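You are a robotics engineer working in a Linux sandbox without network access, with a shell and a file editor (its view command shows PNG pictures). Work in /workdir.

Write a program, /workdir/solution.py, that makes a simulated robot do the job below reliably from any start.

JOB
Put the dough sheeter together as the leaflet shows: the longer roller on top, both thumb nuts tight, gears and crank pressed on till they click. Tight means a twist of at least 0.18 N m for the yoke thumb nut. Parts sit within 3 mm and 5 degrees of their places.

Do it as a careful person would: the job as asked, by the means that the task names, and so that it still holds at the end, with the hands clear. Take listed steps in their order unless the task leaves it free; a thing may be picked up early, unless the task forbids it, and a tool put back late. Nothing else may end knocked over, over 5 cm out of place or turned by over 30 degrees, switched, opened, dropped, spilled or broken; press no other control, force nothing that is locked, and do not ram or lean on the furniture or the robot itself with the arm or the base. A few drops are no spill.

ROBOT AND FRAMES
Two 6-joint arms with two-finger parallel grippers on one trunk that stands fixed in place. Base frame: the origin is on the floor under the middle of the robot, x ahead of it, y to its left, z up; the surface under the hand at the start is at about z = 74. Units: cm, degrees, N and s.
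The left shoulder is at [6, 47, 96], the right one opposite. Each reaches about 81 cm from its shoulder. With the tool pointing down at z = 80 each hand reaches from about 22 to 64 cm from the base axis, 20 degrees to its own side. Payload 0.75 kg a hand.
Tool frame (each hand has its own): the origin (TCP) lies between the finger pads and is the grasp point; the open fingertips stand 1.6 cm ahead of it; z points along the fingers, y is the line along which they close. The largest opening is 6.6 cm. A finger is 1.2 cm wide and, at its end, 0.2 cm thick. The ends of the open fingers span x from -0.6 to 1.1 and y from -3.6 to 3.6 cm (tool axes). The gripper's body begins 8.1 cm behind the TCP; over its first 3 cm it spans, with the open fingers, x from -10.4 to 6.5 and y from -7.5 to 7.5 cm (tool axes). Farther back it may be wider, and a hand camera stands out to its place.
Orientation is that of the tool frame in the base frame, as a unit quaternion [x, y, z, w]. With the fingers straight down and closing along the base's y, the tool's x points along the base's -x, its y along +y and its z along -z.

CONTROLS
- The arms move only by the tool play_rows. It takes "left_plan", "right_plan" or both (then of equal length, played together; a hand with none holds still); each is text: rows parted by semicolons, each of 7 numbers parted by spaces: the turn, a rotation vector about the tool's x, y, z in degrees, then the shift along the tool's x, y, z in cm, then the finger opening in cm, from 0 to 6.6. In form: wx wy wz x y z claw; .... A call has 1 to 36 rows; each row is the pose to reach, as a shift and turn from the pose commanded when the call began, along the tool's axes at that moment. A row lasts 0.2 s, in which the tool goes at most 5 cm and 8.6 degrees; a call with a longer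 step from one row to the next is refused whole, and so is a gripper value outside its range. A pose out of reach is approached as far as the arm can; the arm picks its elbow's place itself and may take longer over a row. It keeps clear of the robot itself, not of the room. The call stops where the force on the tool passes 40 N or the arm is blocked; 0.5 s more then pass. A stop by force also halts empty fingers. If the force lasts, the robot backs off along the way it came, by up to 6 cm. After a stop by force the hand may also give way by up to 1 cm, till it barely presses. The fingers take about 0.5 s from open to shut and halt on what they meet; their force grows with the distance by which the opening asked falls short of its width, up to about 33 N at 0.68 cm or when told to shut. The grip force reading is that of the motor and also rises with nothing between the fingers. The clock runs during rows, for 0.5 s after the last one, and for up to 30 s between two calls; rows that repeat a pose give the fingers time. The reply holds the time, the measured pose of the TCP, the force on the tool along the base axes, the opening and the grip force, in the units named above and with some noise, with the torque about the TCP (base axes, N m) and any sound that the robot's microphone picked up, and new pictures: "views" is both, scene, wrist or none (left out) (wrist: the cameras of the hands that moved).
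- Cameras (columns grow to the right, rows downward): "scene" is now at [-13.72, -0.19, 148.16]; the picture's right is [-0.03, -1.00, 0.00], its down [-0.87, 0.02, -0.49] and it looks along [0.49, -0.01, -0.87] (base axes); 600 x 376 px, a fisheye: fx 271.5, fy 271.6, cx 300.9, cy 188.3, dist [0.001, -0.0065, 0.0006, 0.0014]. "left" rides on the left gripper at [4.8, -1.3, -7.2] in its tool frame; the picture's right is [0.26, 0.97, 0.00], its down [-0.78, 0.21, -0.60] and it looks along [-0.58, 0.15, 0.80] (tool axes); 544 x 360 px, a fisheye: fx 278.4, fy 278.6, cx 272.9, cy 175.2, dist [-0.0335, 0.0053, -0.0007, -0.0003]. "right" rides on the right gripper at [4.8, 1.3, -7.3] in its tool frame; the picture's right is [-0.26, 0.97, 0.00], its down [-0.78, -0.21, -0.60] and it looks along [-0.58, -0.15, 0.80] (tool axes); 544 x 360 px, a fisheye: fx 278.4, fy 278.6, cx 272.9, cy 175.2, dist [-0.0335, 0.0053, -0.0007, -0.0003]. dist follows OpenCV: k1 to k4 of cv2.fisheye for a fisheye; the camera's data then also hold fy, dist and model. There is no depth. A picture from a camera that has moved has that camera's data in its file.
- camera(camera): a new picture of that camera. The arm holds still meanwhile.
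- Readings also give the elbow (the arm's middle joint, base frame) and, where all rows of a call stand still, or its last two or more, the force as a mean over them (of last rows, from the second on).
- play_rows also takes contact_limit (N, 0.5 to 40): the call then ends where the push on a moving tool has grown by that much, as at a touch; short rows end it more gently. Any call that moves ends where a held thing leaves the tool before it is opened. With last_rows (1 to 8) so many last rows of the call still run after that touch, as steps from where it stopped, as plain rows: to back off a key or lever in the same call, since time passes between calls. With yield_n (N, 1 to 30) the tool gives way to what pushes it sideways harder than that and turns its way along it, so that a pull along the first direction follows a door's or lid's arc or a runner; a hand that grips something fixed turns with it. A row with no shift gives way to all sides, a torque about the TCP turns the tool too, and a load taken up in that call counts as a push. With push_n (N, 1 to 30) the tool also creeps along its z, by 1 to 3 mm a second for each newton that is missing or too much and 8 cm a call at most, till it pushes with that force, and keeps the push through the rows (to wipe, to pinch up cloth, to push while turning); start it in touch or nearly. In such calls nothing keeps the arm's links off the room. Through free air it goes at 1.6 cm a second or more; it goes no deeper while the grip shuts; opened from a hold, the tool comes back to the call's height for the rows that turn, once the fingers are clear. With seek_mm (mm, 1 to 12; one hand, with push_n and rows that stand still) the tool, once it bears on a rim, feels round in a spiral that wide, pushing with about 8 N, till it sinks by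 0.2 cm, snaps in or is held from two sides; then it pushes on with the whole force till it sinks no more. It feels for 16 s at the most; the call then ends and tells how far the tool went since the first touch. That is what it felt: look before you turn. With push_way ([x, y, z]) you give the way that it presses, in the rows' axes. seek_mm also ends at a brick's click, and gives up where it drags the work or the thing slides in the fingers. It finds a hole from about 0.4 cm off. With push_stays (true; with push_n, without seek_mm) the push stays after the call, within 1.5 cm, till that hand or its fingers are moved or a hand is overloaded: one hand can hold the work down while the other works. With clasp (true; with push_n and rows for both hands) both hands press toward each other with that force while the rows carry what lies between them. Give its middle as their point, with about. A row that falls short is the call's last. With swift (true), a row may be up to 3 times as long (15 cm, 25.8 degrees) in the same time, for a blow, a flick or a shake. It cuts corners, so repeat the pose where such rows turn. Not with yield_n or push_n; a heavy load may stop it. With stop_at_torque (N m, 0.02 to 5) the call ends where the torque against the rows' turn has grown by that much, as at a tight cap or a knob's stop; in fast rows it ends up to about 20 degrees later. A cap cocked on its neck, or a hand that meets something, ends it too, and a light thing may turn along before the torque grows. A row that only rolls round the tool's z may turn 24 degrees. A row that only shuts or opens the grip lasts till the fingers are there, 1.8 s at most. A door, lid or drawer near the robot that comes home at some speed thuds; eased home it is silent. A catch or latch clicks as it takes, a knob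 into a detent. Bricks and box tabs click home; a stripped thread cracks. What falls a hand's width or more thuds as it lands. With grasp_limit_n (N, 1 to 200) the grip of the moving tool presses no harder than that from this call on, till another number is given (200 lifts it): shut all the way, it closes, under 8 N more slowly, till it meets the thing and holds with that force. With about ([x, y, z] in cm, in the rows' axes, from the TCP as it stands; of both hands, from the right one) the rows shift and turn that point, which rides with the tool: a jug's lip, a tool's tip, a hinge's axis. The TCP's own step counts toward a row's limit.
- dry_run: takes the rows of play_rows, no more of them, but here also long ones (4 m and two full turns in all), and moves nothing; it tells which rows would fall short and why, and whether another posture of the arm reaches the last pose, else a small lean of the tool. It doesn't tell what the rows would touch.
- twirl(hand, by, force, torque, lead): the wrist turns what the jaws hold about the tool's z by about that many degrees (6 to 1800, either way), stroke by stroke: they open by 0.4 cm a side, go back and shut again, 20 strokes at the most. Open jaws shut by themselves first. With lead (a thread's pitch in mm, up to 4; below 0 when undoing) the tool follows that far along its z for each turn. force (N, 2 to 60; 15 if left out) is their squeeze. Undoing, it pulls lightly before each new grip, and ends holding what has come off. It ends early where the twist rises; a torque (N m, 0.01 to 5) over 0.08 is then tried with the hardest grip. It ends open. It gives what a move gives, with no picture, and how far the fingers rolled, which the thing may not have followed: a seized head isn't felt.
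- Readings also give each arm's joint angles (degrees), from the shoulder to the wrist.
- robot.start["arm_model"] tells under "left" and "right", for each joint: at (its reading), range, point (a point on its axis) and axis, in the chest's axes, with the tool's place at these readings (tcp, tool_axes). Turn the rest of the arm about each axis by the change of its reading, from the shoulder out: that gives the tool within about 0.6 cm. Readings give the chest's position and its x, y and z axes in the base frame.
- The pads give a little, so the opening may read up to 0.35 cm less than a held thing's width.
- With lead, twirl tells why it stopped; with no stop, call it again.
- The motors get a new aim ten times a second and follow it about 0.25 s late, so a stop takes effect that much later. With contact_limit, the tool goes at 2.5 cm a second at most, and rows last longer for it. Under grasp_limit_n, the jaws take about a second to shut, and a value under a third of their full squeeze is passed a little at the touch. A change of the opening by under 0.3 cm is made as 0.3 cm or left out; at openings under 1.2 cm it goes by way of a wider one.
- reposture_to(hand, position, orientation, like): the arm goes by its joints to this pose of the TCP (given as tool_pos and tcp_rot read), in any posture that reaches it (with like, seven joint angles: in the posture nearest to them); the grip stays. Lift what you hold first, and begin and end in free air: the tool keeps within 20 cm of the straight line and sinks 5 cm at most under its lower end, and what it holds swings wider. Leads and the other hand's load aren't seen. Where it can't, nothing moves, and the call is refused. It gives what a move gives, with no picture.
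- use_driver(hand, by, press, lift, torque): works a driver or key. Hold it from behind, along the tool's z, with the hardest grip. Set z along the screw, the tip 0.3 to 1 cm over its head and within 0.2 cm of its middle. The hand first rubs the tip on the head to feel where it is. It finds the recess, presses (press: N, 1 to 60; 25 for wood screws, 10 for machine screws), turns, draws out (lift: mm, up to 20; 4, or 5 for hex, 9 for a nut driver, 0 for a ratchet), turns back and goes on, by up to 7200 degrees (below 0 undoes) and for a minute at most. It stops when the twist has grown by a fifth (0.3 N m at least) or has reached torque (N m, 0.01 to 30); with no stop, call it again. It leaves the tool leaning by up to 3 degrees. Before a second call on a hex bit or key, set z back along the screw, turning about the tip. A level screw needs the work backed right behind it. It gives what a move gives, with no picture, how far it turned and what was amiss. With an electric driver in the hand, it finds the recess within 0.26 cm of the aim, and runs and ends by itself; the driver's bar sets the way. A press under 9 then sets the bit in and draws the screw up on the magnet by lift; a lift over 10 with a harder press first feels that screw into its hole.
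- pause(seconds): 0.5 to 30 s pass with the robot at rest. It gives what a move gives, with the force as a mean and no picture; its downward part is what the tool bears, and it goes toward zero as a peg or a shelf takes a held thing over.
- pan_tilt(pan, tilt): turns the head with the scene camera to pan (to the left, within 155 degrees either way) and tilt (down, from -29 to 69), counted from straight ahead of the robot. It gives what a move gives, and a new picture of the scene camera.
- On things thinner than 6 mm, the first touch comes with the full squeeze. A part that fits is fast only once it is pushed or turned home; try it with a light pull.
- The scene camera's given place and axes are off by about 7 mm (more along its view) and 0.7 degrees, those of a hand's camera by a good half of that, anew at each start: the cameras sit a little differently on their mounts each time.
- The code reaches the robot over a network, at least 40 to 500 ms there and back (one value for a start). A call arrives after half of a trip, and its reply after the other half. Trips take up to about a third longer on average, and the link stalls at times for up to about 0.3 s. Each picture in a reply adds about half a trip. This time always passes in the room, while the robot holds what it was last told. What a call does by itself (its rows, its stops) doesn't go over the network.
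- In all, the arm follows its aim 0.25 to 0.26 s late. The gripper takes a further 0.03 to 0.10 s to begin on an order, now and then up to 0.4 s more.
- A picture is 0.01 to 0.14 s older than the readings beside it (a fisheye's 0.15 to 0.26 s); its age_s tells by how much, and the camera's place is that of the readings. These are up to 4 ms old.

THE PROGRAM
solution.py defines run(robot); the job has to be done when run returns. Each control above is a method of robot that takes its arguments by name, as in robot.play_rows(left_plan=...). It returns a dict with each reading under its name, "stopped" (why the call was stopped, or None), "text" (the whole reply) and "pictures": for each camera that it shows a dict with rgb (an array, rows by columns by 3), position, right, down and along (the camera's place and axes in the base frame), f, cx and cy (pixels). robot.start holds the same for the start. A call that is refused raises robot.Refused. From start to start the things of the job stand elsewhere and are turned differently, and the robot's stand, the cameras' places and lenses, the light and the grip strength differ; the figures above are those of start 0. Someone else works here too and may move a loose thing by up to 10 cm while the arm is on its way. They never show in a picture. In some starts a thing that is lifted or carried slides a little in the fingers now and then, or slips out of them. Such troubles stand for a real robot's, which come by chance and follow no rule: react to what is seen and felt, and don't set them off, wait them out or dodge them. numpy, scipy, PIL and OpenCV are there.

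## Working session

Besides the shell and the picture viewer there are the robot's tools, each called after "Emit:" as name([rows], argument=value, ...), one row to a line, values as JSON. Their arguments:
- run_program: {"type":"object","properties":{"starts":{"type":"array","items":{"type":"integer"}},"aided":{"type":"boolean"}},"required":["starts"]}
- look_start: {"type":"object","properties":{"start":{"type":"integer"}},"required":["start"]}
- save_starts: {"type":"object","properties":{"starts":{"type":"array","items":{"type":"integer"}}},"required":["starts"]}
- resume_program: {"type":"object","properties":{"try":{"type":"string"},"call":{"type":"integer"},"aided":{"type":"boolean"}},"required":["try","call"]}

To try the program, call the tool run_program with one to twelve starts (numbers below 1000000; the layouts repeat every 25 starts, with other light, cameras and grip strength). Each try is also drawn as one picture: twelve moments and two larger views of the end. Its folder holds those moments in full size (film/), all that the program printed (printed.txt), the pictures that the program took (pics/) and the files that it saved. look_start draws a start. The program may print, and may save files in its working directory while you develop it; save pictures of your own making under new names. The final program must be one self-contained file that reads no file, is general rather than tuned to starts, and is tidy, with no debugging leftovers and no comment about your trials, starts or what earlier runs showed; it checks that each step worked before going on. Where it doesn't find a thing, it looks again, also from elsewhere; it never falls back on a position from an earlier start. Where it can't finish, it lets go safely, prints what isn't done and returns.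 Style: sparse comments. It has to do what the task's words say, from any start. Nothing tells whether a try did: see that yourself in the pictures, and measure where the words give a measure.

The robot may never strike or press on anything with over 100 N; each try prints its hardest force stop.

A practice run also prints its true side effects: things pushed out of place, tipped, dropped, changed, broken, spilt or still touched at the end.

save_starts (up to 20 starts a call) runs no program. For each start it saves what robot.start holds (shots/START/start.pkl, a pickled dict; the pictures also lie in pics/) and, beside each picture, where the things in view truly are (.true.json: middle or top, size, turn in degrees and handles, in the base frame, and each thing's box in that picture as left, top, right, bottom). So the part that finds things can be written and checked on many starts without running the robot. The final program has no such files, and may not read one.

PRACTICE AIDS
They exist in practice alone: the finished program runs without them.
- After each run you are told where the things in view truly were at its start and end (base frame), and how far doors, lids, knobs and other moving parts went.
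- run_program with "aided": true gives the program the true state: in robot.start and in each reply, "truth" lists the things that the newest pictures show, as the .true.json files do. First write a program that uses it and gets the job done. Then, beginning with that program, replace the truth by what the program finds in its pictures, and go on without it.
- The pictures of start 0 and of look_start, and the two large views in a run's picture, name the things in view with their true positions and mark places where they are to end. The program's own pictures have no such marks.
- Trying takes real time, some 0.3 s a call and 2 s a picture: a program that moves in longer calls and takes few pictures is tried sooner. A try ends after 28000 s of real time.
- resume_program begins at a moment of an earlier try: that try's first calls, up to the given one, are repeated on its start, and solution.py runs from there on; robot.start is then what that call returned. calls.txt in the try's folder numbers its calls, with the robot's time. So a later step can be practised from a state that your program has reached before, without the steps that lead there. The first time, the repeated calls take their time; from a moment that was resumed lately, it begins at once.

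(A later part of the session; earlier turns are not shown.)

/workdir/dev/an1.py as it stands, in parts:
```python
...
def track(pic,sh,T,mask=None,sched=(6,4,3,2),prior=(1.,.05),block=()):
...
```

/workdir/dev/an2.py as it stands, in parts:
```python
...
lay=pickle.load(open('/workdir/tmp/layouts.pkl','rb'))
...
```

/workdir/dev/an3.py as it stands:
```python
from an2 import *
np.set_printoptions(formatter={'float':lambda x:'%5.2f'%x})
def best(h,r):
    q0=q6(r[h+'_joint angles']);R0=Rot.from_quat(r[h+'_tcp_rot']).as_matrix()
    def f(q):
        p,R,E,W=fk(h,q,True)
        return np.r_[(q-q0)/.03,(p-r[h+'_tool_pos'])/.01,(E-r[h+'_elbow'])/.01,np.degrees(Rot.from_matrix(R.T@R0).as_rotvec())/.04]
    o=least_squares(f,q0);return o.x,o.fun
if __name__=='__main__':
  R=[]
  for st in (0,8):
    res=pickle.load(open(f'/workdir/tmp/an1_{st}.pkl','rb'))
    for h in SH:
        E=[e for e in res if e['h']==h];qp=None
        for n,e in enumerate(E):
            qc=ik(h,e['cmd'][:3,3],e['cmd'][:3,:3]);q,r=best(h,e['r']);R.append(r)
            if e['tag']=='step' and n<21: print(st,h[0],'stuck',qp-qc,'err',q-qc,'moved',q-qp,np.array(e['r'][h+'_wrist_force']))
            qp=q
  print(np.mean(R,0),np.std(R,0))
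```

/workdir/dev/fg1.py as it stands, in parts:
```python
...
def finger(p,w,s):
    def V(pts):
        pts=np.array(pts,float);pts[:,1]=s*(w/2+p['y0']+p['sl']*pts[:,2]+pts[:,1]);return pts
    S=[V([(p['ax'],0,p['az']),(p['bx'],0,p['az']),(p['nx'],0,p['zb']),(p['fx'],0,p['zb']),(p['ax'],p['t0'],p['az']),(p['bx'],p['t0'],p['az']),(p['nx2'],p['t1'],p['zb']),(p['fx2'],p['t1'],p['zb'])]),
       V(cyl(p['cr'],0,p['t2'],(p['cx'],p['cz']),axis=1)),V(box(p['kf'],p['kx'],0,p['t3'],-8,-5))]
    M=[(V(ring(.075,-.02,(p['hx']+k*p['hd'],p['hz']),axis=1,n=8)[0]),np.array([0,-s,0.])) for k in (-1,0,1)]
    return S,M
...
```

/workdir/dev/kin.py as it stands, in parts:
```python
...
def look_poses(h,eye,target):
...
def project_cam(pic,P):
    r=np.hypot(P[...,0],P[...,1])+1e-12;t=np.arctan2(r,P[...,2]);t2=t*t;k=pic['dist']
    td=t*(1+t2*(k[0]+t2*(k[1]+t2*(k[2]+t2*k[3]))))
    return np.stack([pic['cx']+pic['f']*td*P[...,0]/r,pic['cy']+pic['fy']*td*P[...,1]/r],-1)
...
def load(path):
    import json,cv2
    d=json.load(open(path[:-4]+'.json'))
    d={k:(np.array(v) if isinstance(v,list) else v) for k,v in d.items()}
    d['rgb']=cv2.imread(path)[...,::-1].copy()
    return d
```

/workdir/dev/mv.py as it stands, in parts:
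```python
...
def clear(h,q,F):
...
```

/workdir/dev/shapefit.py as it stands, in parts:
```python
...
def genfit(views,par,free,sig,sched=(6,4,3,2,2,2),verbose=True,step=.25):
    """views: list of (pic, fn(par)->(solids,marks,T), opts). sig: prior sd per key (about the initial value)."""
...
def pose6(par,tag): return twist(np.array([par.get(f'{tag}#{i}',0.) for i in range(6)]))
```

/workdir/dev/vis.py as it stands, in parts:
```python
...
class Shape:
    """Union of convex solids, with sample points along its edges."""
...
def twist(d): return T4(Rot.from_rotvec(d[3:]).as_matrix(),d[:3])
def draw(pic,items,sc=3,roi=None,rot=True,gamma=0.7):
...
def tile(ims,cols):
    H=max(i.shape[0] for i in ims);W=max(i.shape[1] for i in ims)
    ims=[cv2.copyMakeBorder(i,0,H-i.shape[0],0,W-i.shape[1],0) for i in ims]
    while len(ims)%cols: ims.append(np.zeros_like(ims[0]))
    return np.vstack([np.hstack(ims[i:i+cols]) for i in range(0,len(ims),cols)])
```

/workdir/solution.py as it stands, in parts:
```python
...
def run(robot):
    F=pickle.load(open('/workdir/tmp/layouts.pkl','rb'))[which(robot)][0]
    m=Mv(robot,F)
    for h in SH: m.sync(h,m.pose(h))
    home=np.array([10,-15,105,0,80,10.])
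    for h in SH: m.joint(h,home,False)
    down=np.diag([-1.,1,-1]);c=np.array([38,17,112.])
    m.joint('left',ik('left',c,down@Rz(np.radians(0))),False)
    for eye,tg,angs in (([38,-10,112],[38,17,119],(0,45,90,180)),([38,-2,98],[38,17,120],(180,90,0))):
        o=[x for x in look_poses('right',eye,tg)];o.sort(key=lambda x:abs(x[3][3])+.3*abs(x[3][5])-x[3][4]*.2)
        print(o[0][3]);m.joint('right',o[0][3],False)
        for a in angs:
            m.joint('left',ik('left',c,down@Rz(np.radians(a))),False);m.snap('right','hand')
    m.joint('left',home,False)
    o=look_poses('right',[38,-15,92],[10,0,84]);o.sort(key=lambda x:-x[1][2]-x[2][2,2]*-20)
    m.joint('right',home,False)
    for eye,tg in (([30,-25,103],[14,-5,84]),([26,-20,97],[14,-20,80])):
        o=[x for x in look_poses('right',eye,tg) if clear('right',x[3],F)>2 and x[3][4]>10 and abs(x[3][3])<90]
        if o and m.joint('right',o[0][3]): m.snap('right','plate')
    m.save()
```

```bash
cd /workdir; sed -i 's/c=np.array(\[38,17,112.\])/c=np.array([33,12,117.])/; s/((\[38,-10,112\],\[38,17,119\],(0,45,90,180)),(\[38,-2,98\],\[38,17,120\],(180,90,0)))/(([33,-14,120],[33,12,124],(0,90,180)),([33,-8,109],[33,12,125],(180,90,0)))/' solution.py
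python - <<'EOF'
import sys; sys.path.insert(0,'/workdir/dev')
from mv import *
np.set_printoptions(suppress=True,precision=1,linewidth=200)
down=np.diag([-1.,1,-1]);c=np.array([33,12,117.])
F=pickle.load(open('/workdir/tmp/layouts.pkl','rb'))[0][0]
for a in (0,45,90,180): print(ik('left',c,down@Rz(np.radians(a))))
for eye,tg in (([33,-14,120],[33,12,124]),([33,-8,109],[33,12,125])):
    o=[x for x in look_poses('right',eye,tg)];o.sort(key=lambda x:abs(x[3][3])+.3*abs(x[3][5])-x[3][4]*.2)
    print(o[0][1],o[0][3],clear('right',o[0][3],F),fk('right',o[0][3],True)[3])
EOF
grep -n "33,-14" solution.py
```

```text
[ 52.4  30.2  22.9  -0.  126.9  52.4]
[ 52.4  30.2  22.9  -0.  126.9   7.4]
[ 52.4  30.2  22.9  -0.  126.9 -37.6]
[  52.4   30.2   22.9   -0.   126.9 -127.6]
[ 33.4  -5.3 121.2] [ 56.4 -10.8 105.6  15.1   3.5 -93.1] 23.32461277312868 [ 22.7 -21.9 124.1]
[ 32.7  -1.  114.4] [ 39.3  32.2  78.9 109.8  95.2 -73.5] 9.425744749888011 [ 43.9 -16.  107.5]
11:    for eye,tg,angs in (([33,-14,120],[33,12,124],(0,90,180)),([33,-8,109],[33,12,125],(180,90,0))):
```

```bash
cd /workdir; sed -i 's/c=np.array(\[33,12,117.\])/c=np.array([33,17,113.])/; s/(\[33,-14,120\],\[33,12,124\],(0,90,180)),(\[33,-8,109\],\[33,12,125\]/([33,-8,117],[33,17,120],(0,90,180)),([33,-3,107],[33,17,121]/' solution.py
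python - <<'EOF'
import sys; sys.path.insert(0,'/workdir/dev')
from mv import *
np.set_printoptions(suppress=True,precision=1,linewidth=200)
down=np.diag([-1.,1,-1]);c=np.array([33,17,113.])
F=pickle.load(open('/workdir/tmp/layouts.pkl','rb'))[0][0]
for a in (0,45,90,180): print(ik('left',c,down@Rz(np.radians(a))))
for eye,tg in (([33,-8,117],[33,17,120]),([33,-3,107],[33,17,121])):
    o=[x for x in look_poses('right',eye,tg)];o.sort(key=lambda x:abs(x[3][3])+.3*abs(x[3][5])-x[3][4]*.2)
    print(o[0][1],o[0][3],clear('right',o[0][3],F),fk('right',o[0][3],True)[3])
EOF
```

```text
[ 48.   11.2  62.   -0.  106.8  48. ]
[ 48.   11.2  62.   -0.  106.8   3. ]
[ 48.   11.2  62.   -0.  106.8 -42. ]
[  48.    11.2   62.    -0.   106.8 -132. ]
[ 33.3   0.8 117.9] [ 60.3  -0.1  95.8  -0.3   9.2 -70. ] 20.648433019852455 [ 23.7 -16.  123. ]
[ 32.7   4.3 111.9] [ 43.4  39.4  68.7 108.4  88.4 -70.7] 7.508694037596641 [ 43.9 -11.1 106.1]
```

Emit:
run_program(starts=[0])

```text
start 0: the program ran to its end; ended at 64 s after 33 calls; force stops 0; side effects: none; picture: runs/010_start0/film.png
truly, at the start (base frame, cm): brass bottom bearing middle [28.8, 24.3, 74.7], turned 95.0 degrees; brass bottom bearing middle [27.6, 18.6, 74.7], turned 106.0 degrees; white middle bearing middle [52.1, 2.7, 75.9], turned 28.0 degrees; white middle bearing middle [23.3, -0.6, 75.9], turned 21.0 degrees; black top bearing middle [27.5, 10.7, 75.7], turned 163.0 degrees; black top bearing middle [61.3, 7.8, 75.7], turned -173.0 degrees; lower sheeter roller middle [42.8, 20.7, 76.6], turned 13.0 degrees; upper sheeter roller middle [50.5, 21.7, 76.6], turned -167.0 degrees; green sheeter yoke middle [50.6, -28.2, 74.5], turned -100.0 degrees; green sheeter yoke middle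 [37.8, -38.2, 74.5], turned -52.0 degrees; yoke thumb nut middle [66.1, -27.7, 74.6], turned -149.0 degrees; yoke thumb nut middle [43.8, -21.2, 74.6], turned 88.0 degrees; white sheeter gear middle [49.5, -54.8, 75.1], turned -161.0 degrees; red sheeter gear middle [32.7, -28.1, 75.1], turned 70.0 degrees; sheeter crank middle [57.7, -8.6, 75.0], turned 36.0 degrees; roller rest middle [46.4, 22.5, 74.7], turned -77.0 degrees
truly, at the end (base frame, cm): brass bottom bearing middle [28.8, 24.3, 74.7], turned 95.0 degrees; brass bottom bearing middle [27.6, 18.6, 74.7], turned 106.0 degrees; white middle bearing middle [52.1, 2.7, 75.9], turned 28.0 degrees; white middle bearing middle [23.3, -0.6, 75.9], turned 21.0 degrees; black top bearing middle [27.5, 10.7, 75.7], turned 163.0 degrees; black top bearing middle [61.3, 7.8, 75.7], turned -173.0 degrees; lower sheeter roller middle [42.8, 20.7, 76.6], turned 13.0 degrees; upper sheeter roller middle [50.5, 21.7, 76.6], turned -167.0 degrees; green sheeter yoke middle [50.6, -28.2, 74.5], turned -100.0 degrees; green sheeter yoke middle [37.8, -38.2, 74.5], turned -52.0 degrees; yoke thumb nut middle [43.8, -21.2, 74.6], turned 88.0 degrees; white sheeter gear middle [49.5, -54.8, 75.1], turned -161.0 degrees; red sheeter gear middle [32.7, -28.1, 75.1], turned 70.0 degrees; sheeter crank middle [57.7, -8.6, 75.0], turned 36.0 degrees; roller rest middle [46.4, 22.5, 74.7], turned -77.0 degrees
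[ 60.25720758  -0.0982091   95.83158003  -0.32070193   9.23416338
 -70.03703427]
[ 43.43515437  39.35751652  68.71931944 108.40748211  88.3731803
 -70.68584462]
```

```bash
cd /workdir; cat runs/010_start0/printed.txt; python - <<'EOF'
import cv2,glob,numpy as np,sys
sys.path.insert(0,'dev')
from vis import *
fs=[f for f in sorted(glob.glob('runs/010_start0/pics/*_right.png')) if '000' not in f]
ims=[(255*(cv2.imread(f)/255.)**.5).astype(np.uint8) for f in fs]
cv2.imwrite('tmp/m.png',tile(ims,3));print(fs)
EOF
```

```text
[ 60.25720758  -0.0982091   95.83158003  -0.32070193   9.23416338
 -70.03703427]
[ 43.43515437  39.35751652  68.71931944 108.40748211  88.3731803
 -70.68584462]
['runs/010_start0/pics/011_right.png', 'runs/010_start0/pics/015_right.png', 'runs/010_start0/pics/019_right.png', 'runs/010_start0/pics/024_right.png', 'runs/010_start0/pics/028_right.png', 'runs/010_start0/pics/032_right.png', 'runs/010_start0/pics/039_right.png', 'runs/010_start0/pics/042_right.png']
```

View /workdir/tmp/m.png

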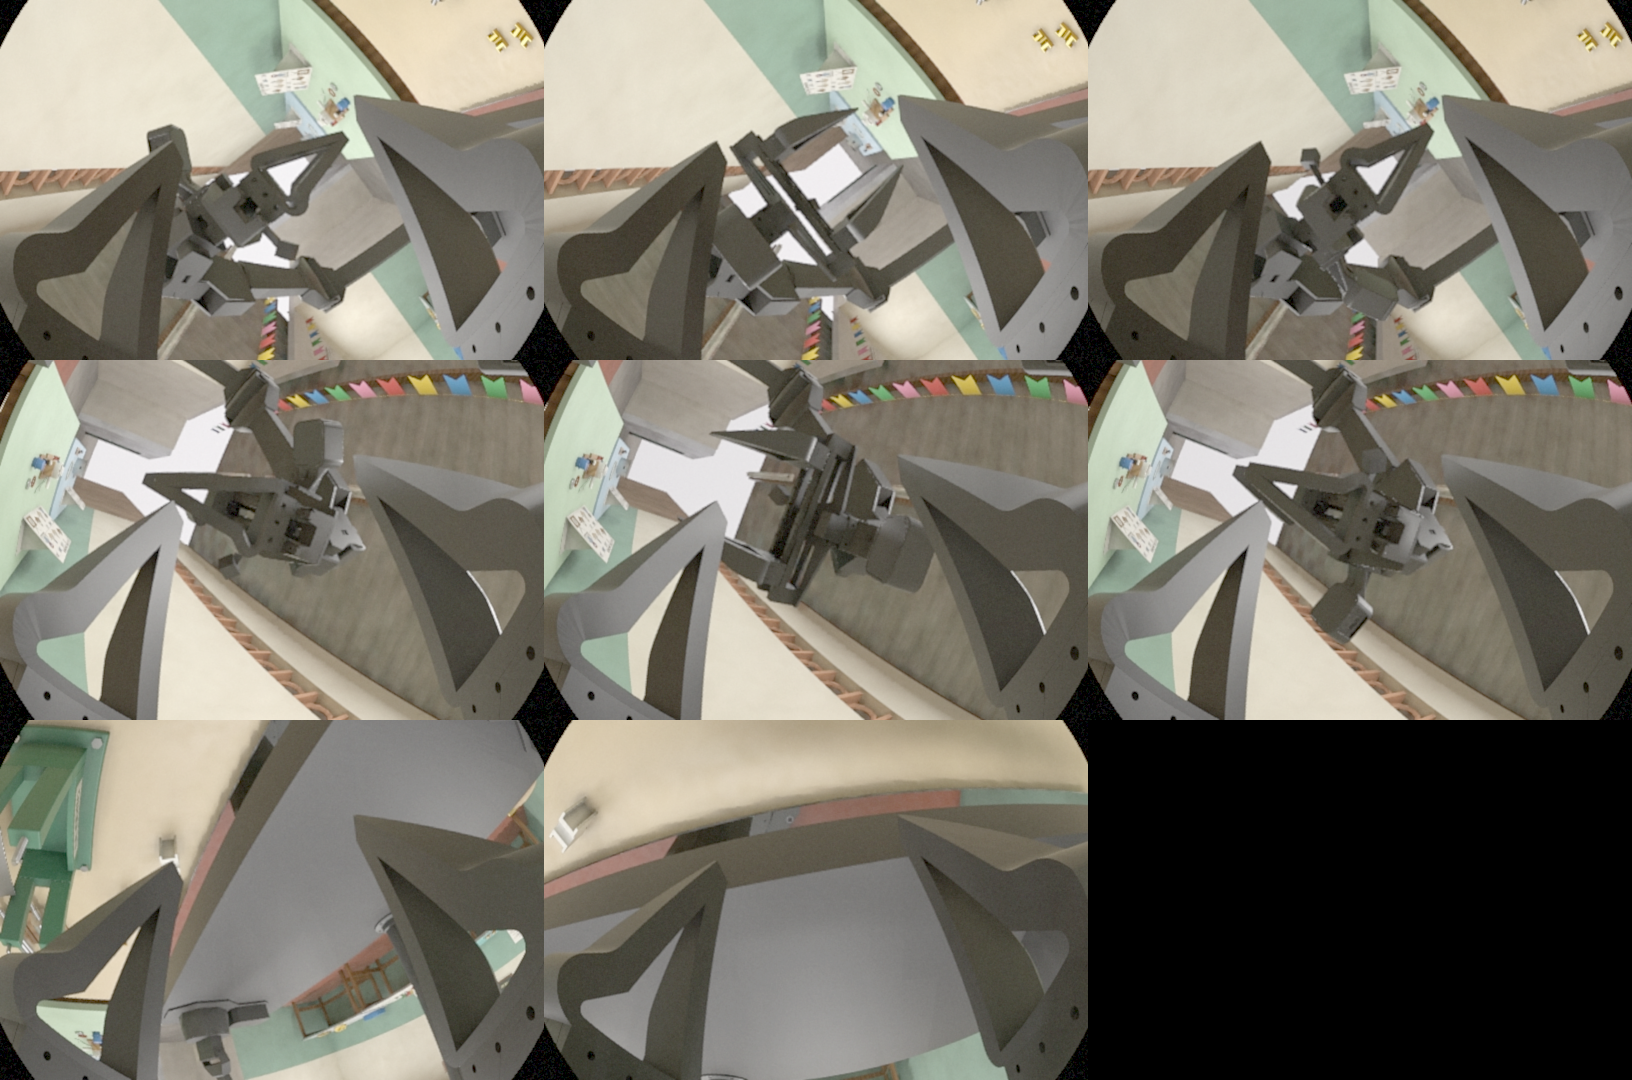

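```bash
cd /workdir; cat > dev/an4.py <<'EOF'
from an3 import *
def calib(st):
    res=pickle.load(open(f'/workdir/tmp/an1_{st}.pkl','rb'))
    E=[(e,best(e['h'],e['r'])[0]) for e in res if e['tag']=='view' and e['q']>.55]
    def un(x):
        F=T4(Rz(np.radians(x[2])),lay[st][0][:3,3]+[x[0],x[1],0])
        return F,{h:(CAM0[h]@twist(np.r_[x[3+12*i:6+12*i],np.radians(x[6+12*i:9+12*i])]),x[9+12*i:15+12*i]) for i,h in enumerate(SH)}
    def f(x,out=False):
        F,K=un(x);r=[]
        for e,q in E:
            C,o=K[e['h']];p,R=fk(e['h'],q+o);Tm=F@inv(e['T'])@inv(C)
            r.append(np.r_[Tm[:3,3]-p,np.degrees(Rot.from_matrix(Tm[:3,:3]@R.T).as_rotvec())])
        r=np.array(r)
        return r if out else np.r_[(r/[.05,.05,.05,.15,.15,.15]).ravel(),x/np.r_[1,1,2,np.tile(np.r_[[.4]*3,[.3]*3,[3]*6],2)]]
    x=least_squares(f,np.zeros(27)).x;print(st,'rms',np.sqrt((f(x,True)**2).mean(0)),'\n',un(x)[0][:3,3],x[2],'\n',x[3:].reshape(2,-1))
    return un(x)
if __name__=='__main__':
    cal={st:calib(st) for st in (0,8,13)};pickle.dump(cal,open('/workdir/tmp/cal.pkl','wb'))
    F,K=cal[0];log=pickle.load(open('/workdir/runs/010_start0/log.pkl','rb'));ims=[]
    def true(h,r): return T4(*fk(h,best(h,r)[0]+K[h][1])[::-1])
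    for n,e in enumerate(log[:6]):
        T=inv(true('right',e['r'])@K['right'][0])@true('left',e['r']);eye=inv(T)[:3,3];print(eye)
        u,v=np.meshgrid(np.arange(-13,13,.05),np.arange(-24,3,.05));side=abs(eye[1])>abs(eye[0])
        Pt=np.stack([u,0*u,v] if side else [0*u,u,v],-1);U=project_cam(e['pic'],app(T,Pt)).astype(np.float32)
        im=cv2.remap((255*(e['pic']['rgb'][...,::-1]/255.)**.5).astype(np.uint8),U,None,cv2.INTER_CUBIC)
        for a in range(-12,13,2):
            cv2.putText(im,str(a),(int((a+13)*20)-8,535),0,.35,(0,0,255))
            for b in range(-22,3,2): cv2.circle(im,(int((a+13)*20),int((b+24)*20)),1,(0,0,255),-1);cv2.putText(im,str(b),(0,int((b+24)*20)+4),0,.35,(0,0,255))
        ims.append(im)
    cv2.imwrite('/workdir/tmp/m.png',tile(ims,3))
EOF
cd dev; python an4.py
```

```text
0 rms [ 0.05  0.04  0.06  0.14  0.16  0.08] 
 [39.73 -4.94 74.00] -0.3326984282600164 
 [[ 0.05 -0.02 -0.25  0.11 -0.06 -0.05  0.65  0.36 -0.12 -1.72  0.41  0.56]
 [ 0.38  0.03  0.40  0.04 -0.03 -0.08 -1.14 -0.01 -0.21  2.65  1.76 -2.99]]
8 rms [ 0.04  0.04  0.04  0.11  0.13  0.09] 
 [45.35 -0.64 74.00] -0.9625843717924217 
 [[-0.44  0.15  0.08  0.14  0.02  0.01  0.82 -0.20  0.22  0.12 -3.30  2.64]
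 [-0.05 -0.02  1.10 -0.23  0.11  0.02 -1.36 -0.06  0.13  0.95  1.15 -5.18]]
13 rms [ 0.05  0.05  0.05  0.16  0.13  0.14] 
 [50.25 -0.01 74.00] -0.36439720383008023 
 [[ 0.08 -0.01 -0.76 -0.27 -0.04 -0.05  1.05  0.36 -0.47 -2.56 -0.60  1.40]
 [ 0.06  0.37 -0.78 -0.30  0.36  0.26 -0.87  0.05 -0.36  1.94  0.52  0.05]]
[-0.35 -25.35 -4.40]
[-25.25  0.09 -4.59]
[ 0.08 25.18 -4.59]
[ 0.35 20.68  4.24]
[-20.74  0.58  4.13]
[-0.68 -20.62  4.16]
```

View /workdir/tmp/m.png

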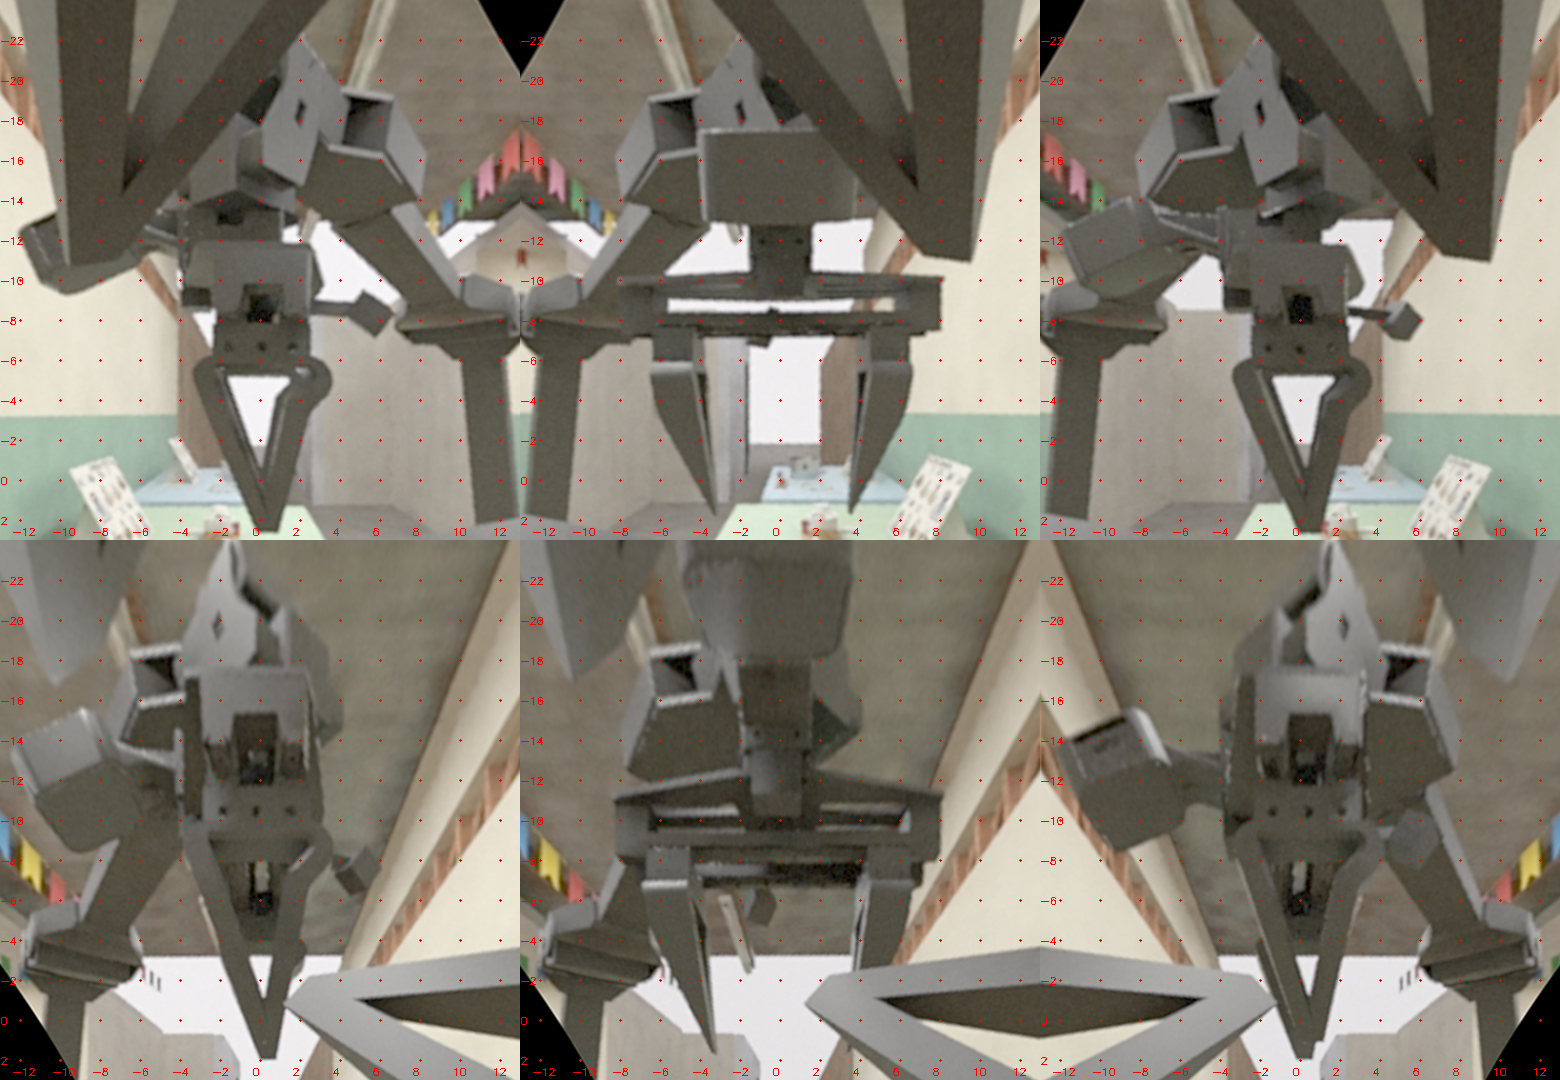

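```bash
cd /workdir
cat > dev/an5.py <<'EOF'
from an3 import *
cal=pickle.load(open('/workdir/tmp/cal.pkl','rb'))
for st in (0,8,13):
    res=pickle.load(open(f'/workdir/tmp/an1_{st}.pkl','rb'))
    E=[(e,best(e['h'],e['r'])[0]) for e in res if e['tag']=='view' and e['q']>.55]
    def f(x):
        F=T4(Rz(np.radians(x[2])),lay[st][0][:3,3]+[x[0],x[1],x[28]]);r=[]
        K={h:(CAM0[h]@twist(np.r_[x[3+12*i:6+12*i],np.radians(x[6+12*i:9+12*i])]),x[9+12*i:15+12*i]) for i,h in enumerate(SH)}
        for e,q in E:
            C,o=K[e['h']];p,R=fk(e['h'],q+o);T=e['T']@T4(p=[0,0,9]);T[:3,3]*=1+x[27]/100
            D=inv(T)@inv(T4(R,p)@C)@F@T4(p=[0,0,9])
            r.append(np.r_[D[:3,3],np.degrees(Rot.from_matrix(D[:3,:3]).as_rotvec())])
        f.r=np.array(r)
        return np.r_[(f.r/[.04,.04,.04,.15,.15,.15]).ravel(),x/np.r_[1,1,2,np.tile(np.r_[[.4]*3,[.3]*3,[3]*6],2),2,.5]]
    o=least_squares(f,np.zeros(29));x=o.x;f(x);print(st,'rms',np.sqrt((f.r**2).mean(0)),'scale%',x[27],'dz',x[28],'F',x[:3]);print(x[3:27].reshape(2,-1));print('sd',np.sqrt(np.diag(np.linalg.inv(o.jac.T@o.jac))))
from collections import Counter
print(Counter((x['name'],tuple(x['foot_top_z']),tuple(x['size'])) for s in lay for x in lay[s][1]).most_common(60))
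EOF
cd dev; python an5.py
```

```text
0 rms [ 0.03  0.03  0.04  0.15  0.19  0.07] scale% 0.05178710272580901 dz 0.07242395532904229 F [-0.81 -0.52 -0.38]
[[ 0.09 -0.03 -0.24  0.10 -0.03 -0.04  0.58  0.19 -0.00 -1.66  0.44  0.46]
 [ 0.41  0.04  0.37  0.06  0.00 -0.06 -1.01 -0.06 -0.25  2.58  1.80 -2.81]]
sd [ 0.03  0.02  0.05  0.03  0.02  0.05  0.03  0.18  0.24  0.03  0.07  0.07  0.02  0.03  0.30  0.03  0.02  0.04  0.03  0.18  0.24  0.03  0.06  0.06  0.02  0.03  0.30  0.16  0.04]
8 rms [ 0.03  0.02  0.03  0.11  0.13  0.10] scale% -0.09634158267093643 dz 0.004784541849488706 F [ 0.35 -1.22 -0.97]
[[-0.45  0.15  0.12  0.14  0.01  0.00  0.85 -0.14  0.10  0.10 -3.25  2.67]
 [-0.04 -0.01  1.14 -0.23  0.09  0.00 -1.38 -0.07  0.11  0.92  1.18 -5.18]]
sd [ 0.04  0.03  0.05  0.03  0.02  0.05  0.03  0.18  0.24  0.03  0.07  0.08  0.02  0.04  0.30  0.03  0.03  0.05  0.04  0.18  0.24  0.03  0.07  0.08  0.03  0.05  0.30  0.16  0.05]
13 rms [ 0.03  0.02  0.04  0.13  0.13  0.12] scale% -0.05572985009190694 dz 0.1664530310320534 F [ 0.07 -1.15 -0.37]
[[ 0.07  0.01 -0.78 -0.27 -0.07 -0.07  1.13  0.26 -0.54 -2.60 -0.48  1.48]
 [ 0.07  0.39 -0.78 -0.30  0.36  0.27 -0.82 -0.16 -0.28  1.90  0.61  0.11]]
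sd [ 0.03  0.03  0.04  0.03  0.02  0.05  0.03  0.18  0.24  0.03  0.06  0.07  0.02  0.04  0.30  0.03  0.02  0.05  0.03  0.18  0.24  0.03  0.06  0.06  0.02  0.03  0.30  0.16  0.04]
[(('yoke thumb nut', (74.0, 75.2), (2.6, 2.5, 1.2)), 50), (('white middle bearing', (74.0, 77.7), (2.3, 3.6, 3.7)), 49), (('black top bearing', (74.0, 77.4), (2.3, 3.6, 3.4)), 49), (('brass bottom bearing', (74.0, 75.4), (2.3, 3.6, 1.4)), 48), (('green sheeter yoke', (74.0, 75.0), (1.8, 8.0, 1.0)), 46), (('lower sheeter roller', (74.7, 78.5), (3.6, 3.6, 19.5)), 25), (('upper sheeter roller', (74.7, 78.5), (3.6, 3.6, 21.0)), 25), (('white sheeter gear', (74.0, 76.2), (4.2, 4.4, 2.2)), 25), (('red sheeter gear', (74.0, 76.2), (4.4, 4.2, 2.2)), 25), (('sheeter crank', (73.9, 76.1), (8.1, 2.1, 6.0)), 24), (('roller rest', (74.0, 75.5), (10.0, 14.0, 1.5)), 17), (('dough sheeter leaflet', (74.0, 100.5), (42.0, 19.3, 26.5)), 2)]
```

```bash
cd /workdir; cat > dev/an6.py <<'EOF'
from an3 import *
cal=pickle.load(open('/workdir/tmp/cal.pkl','rb'))
print({k:round(float(v),3) for k,v in FP.items() if '#' not in k})
a,b=finger(FP,6.6,1),finger(FP,6.6,-1);sh=Shape(a[0]+b[0],marks=a[1]+b[1],step=.15,mute=(2,5))
for st in (0,8,13):
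    log=pickle.load(open(f'/workdir/runs/008_start{st}/log.pkl','rb'))
    for h in SH:
        C=cal[st][1][h][0];out=[]
        for e in [e for e in log if e['h']==h and e['tag']=='view'][:10]:
            T,H,q=track(e['pic'],sh,inv(C)@T4(p=[-.15,0,0]),sched=(5,3,2,2),prior=(.2,.01))
            D=C@T;out.append(np.r_[D[:3,3],np.degrees(Rot.from_matrix(D[:3,:3]).as_rotvec()),q])
            for k in [k for k in e['pic'] if isinstance(k,tuple)]: del e['pic'][k]
        print(st,h,np.mean(out,0),np.std(out,0))
print(np.sqrt(np.diag(np.linalg.inv(H)))*[1,1,1,57,57,57])
EOF
cd dev; python an6.py; python - <<'EOF'
import pickle,numpy as np,json,glob
lay=pickle.load(open('/workdir/tmp/layouts.pkl','rb'))
for s,(F,t) in lay.items():
    g={x['name']:x for x in t};lo,up=g['lower sheeter roller'],g['upper sheeter roller']
    print(s,F[:2,3].round(),'lower',lo['centre'][:2],lo['yaw'],'upper',up['centre'][:2],up['yaw'],'crank',g.get('sheeter crank',{}).get('centre'),g.get('sheeter crank',{}).get('yaw'),g.get('dough sheeter leaflet',{}).get('centre'))
EOF
```

```text
{'ax': 1.12, 'az': 1.401, 'bx': 0.159, 'nx': 2.359, 'fx': -2.252, 'zb': -5.1, 't0': 0.174, 't1': 2.38, 't2': 1.84, 'cx': 2.092, 'cz': -4.975, 'cr': 0.856, 'y0': 0.032, 'sl': -0.105, 'kx': 2.112, 'kf': -1.359, 't3': 1.821, 'nx2': 2.39, 'fx2': -2.25, 'hx': 0.3, 'hd': 1.179, 'hz': -6.12, 'w0': 6.6, 'w1': 5.045, 'w2': 3.595, 'w3': 2.149, 'w4': 0.992, 'w5': 0.0}
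0 left [-0.08 -0.04 -0.20 -0.02 -0.19 -0.13  0.65] [ 0.00  0.00  0.00  0.04  0.03  0.04  0.02]
0 right [-0.14  0.09 -0.12  0.14 -0.06 -0.08  0.64] [ 0.00  0.00  0.00  0.03  0.03  0.04  0.02]
8 left [-0.13 -0.07 -0.13 -0.13 -0.14  0.39  0.65] [ 0.00  0.00  0.00  0.03  0.02  0.03  0.01]
8 right [-0.13  0.03 -0.14 -0.08 -0.25  0.53  0.68] [ 0.00  0.00  0.01  0.07  0.04  0.04  0.02]
13 left [-0.05 -0.05 -0.18 -0.08 -0.20  0.35  0.67] [ 0.00  0.00  0.00  0.03  0.02  0.03  0.01]
13 right [-0.11  0.10 -0.17  0.00 -0.09  0.39  0.66] [ 0.00  0.00  0.00  0.03  0.05  0.04  0.01]
[ 0.01  0.01  0.01  0.09  0.08  0.08]
0 [41. -4.] lower [42.8, 20.7] 13.0 upper [50.5, 21.7] -167.0 crank [57.7, -8.6, 75.0] 36.0 None
1 [57. -4.] lower [57.0, 30.8] -28.0 upper [63.4, 26.5] 152.0 crank [63.8, -25.6, 75.0] 41.0 None
2 [39. -2.] lower [42.3, 31.1] -16.0 upper [49.5, 28.3] 164.0 crank [44.0, -21.3, 75.0] 130.0 None
3 [52.  1.] lower [51.8, 33.9] -10.0 upper [59.3, 31.8] 170.0 crank [46.9, -45.2, 75.0] 175.0 None
4 [51. -5.] lower [58.2, 29.9] -34.0 upper [64.1, 25.0] 146.0 crank [75.5, -40.3, 75.0] -74.0 None
5 [ 46. -11.] lower [52.9, 19.5] 12.0 upper [60.6, 20.4] -168.0 crank [60.7, -17.8, 75.0] -121.0 None
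6 [40. 12.] lower [44.9, 41.9] 8.0 upper [52.6, 42.3] -172.0 crank [41.0, -8.4, 75.0] 49.0 None
7 [39. 18.] lower [37.2, 46.8] 11.0 upper [44.9, 47.5] -169.0 crank [50.3, -13.0, 75.0] 115.0 None
8 [45.  1.] lower [54.9, 21.8] 2.0 upper [62.6, 21.3] -178.0 crank [35.9, -44.1, 75.0] -135.0 None
9 [40. -1.] lower [41.6, 23.4] 0.0 upper [49.3, 22.6] 180.0 crank [33.5, -25.1, 75.0] -95.0 None
10 [45.  6.] lower [49.2, 36.3] -9.0 upper [56.7, 34.5] 171.0 crank [46.5, -13.6, 75.0] -9.0 None
11 [34.  6.] lower [34.2, 32.5] 7.0 upper [41.9, 32.7] -173.0 crank [34.3, -15.5, 75.0] 53.0 None
12 [40. -4.] lower [44.4, 22.4] -13.0 upper [51.7, 20.0] 167.0 crank [44.8, -23.7, 75.0] -179.0 None
13 [50.  1.] lower [48.8, 30.7] 4.0 upper [56.5, 30.6] -176.0 crank [59.3, -32.4, 75.0] -169.0 None
14 [45.  4.] lower [48.9, 37.1] 6.0 upper [56.6, 37.2] -174.0 crank [50.7, -29.1, 75.0] 10.0 None
15 [38.  1.] lower [42.9, 30.8] 8.0 upper [50.6, 31.1] -172.0 crank [64.9, -25.0, 75.0] 39.0 None
16 [45.  5.] lower [39.6, 39.3] -14.0 upper [46.9, 36.8] 166.0 crank [33.4, -17.8, 75.0] -145.0 None
17 [ 39. -11.] lower [44.0, 19.4] -2.0 upper [51.6, 18.5] 178.0 crank [33.8, -39.1, 75.0] -63.0 None
18 [ 50. -10.] lower [53.6, 18.8] -1.0 upper [61.3, 17.9] 179.0 crank None None None
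19 [ 40. -11.] lower [46.7, 22.7] -2.0 upper [54.4, 21.8] 178.0 crank [65.2, -49.3, 75.0] -1.0 None
20 [40.  0.] lower [45.9, 30.4] -10.0 upper [53.3, 28.3] 170.0 crank [45.5, -32.0, 75.0] -68.0 None
21 [ 40. -19.] lower [42.6, 10.7] 14.0 upper [50.2, 11.9] -166.0 crank [51.9, -60.3, 75.0] 49.0 [77.3, -14.3, 87.3]
22 [39. -0.] lower [43.9, 35.4] -33.0 upper [49.9, 30.6] 147.0 crank [42.3, -39.5, 75.0] -108.0 None
23 [ 46. -15.] lower [52.2, 14.2] 11.0 upper [59.9, 14.9] -169.0 crank [30.0, -46.5, 75.0] 170.0 None
24 [39.  9.] lower [46.8, 42.1] 20.0 upper [54.3, 44.0] -160.0 crank [43.2, -31.6, 75.0] -115.0 [74.3, 2.2, 87.3]
```

```bash
cd /workdir; cat > dev/fg3.py <<'EOF'
from an3 import *
import glob
cal=pickle.load(open('/workdir/tmp/cal.pkl','rb'))
P={k:float(v) for k,v in FP.items() if '#' not in k}
s=1.045
for k in 'ax bx nx fx cx kx kf nx2 fx2 hx'.split(): P[k]=4.84+(P[k]-.11-4.84)*s
for k in 'az zb cz hz'.split(): P[k]=-7.2+(P[k]-.16+7.2)*s
for k in 't0 t1 t2 t3 cr hd'.split(): P[k]*=s
P['y0']=.2
views=[]
def both(p,w): a,b=finger(p,w,1),finger(p,w,-1);return a[0]+b[0],a[1]+b[1]
for st in (0,8,13):
    log=pickle.load(open(f'/workdir/runs/008_start{st}/log.pkl','rb'))
    for h in SH:
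        C=cal[st][1][h][0];tag=f'c{st}{h}'
        for i in range(6): P[f'{tag}#{i}']=0.
        ims=[e['pic'] for e in log if e['h']==h and e['tag']=='view']
        pic=dict(ims[0]);pic['rgb']=np.mean([p['rgb'] for p in ims],0).astype(np.uint8)
        views.append((pic,lambda p,C=C,tag=tag:(*both(p,6.6),inv(pose6(p,tag)@C)),dict(mute=(2,5))))
    del log
F,K=cal[0];log=pickle.load(open('/workdir/runs/010_start0/log.pkl','rb'))
def true(h,r): return T4(*fk(h,best(h,r)[0]+K[h][1])[::-1])
side=[]
for n,e in enumerate(log[:6]):
    T=inv(true('right',e['r'])@K['right'][0])@true('left',e['r'])
    for i in range(6): P[f's{n}#{i}']=0.
    side.append((e['pic'],lambda p,T=T,n=n:(*both(p,6.6),T@pose6(p,f's{n}')),dict(mute=(2,5))))
free=[k for k in P if k not in('zb','w0','w1','w2','w3','w4','w5','kx','kf','t3')]
def sig(k):
    if '#' not in k: return .03 if k=='sl' else .3
    i=int(k[-1])
    if k[0]=='s': return .15 if i<3 else .004
    return .025 if i<3 else .001 if i<5 else .007
P=genfit(views+side,P,free,sig,sched=(5,5,4,4,3,3,2,2),step=.15)
for t in [f'c{st}{h}' for st in (0,8,13) for h in SH]+[f's{n}' for n in range(6)]: print(t,np.array([P[f'{t}#{i}'] for i in range(6)])*[1,1,1,57,57,57])
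pickle.dump(P,open('/workdir/tmp/fg3.pkl','wb'))
ims=[]
for pic,fn,_ in (views[0],views[3],side[1],side[2]):
    S,M,T=fn(P);ims.append(draw(pic,[(Shape(S,marks=M,step=.15),T)],sc=1.5 if len(ims)<2 else 4,roi=None if len(ims)<2 else (140,90,344,225),rot=False,gamma=.5))
cv2.imwrite('/workdir/tmp/m.png',tile(ims,2))
EOF
cd dev; python fg3.py
```

```text
rms 0.54 inl 0.63 4405
ax=0.850(0.014), az=1.607(0.024), bx=-0.166(0.018), nx=2.151(0.013), fx=-2.694(0.024), t0=0.156(0.021), t1=2.473(0.029), t2=1.906(0.021), cx=1.861(0.016), cz=-5.019(0.011), cr=0.900(0.008), y0=0.198(0.010), sl=-0.107(0.001), nx2=2.188(0.015), fx2=-2.623(0.027), hx=-0.049(0.019), hd=1.220(0.009), hz=-6.254(0.011)
c0left [-0.02 -0.02  0.04 -0.01 -0.00  0.10]
c0right [ 0.02 -0.02 -0.01 -0.00 -0.02  0.20]
c8left [ 0.01 -0.01 -0.02 -0.01 -0.00 -0.46]
c8right [ 0.00  0.01  0.01  0.02  0.01 -0.52]
c13left [-0.04 -0.01  0.00  0.01  0.02 -0.37]
c13right [ 0.02 -0.04 -0.02  0.02 -0.00 -0.34]
s0 [-0.07  0.14  0.15 -0.12 -0.01 -0.00]
s1 [-0.23  0.09 -0.14 -0.07 -0.03  0.09]
s2 [ 0.04 -0.08  0.12  0.08  0.10  0.03]
s3 [-0.04  0.00  0.07  0.25 -0.17  0.19]
s4 [-0.02  0.00 -0.09 -0.01 -0.03  0.09]
s5 [ 0.02  0.03 -0.02 -0.03 -0.04 -0.06]
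```

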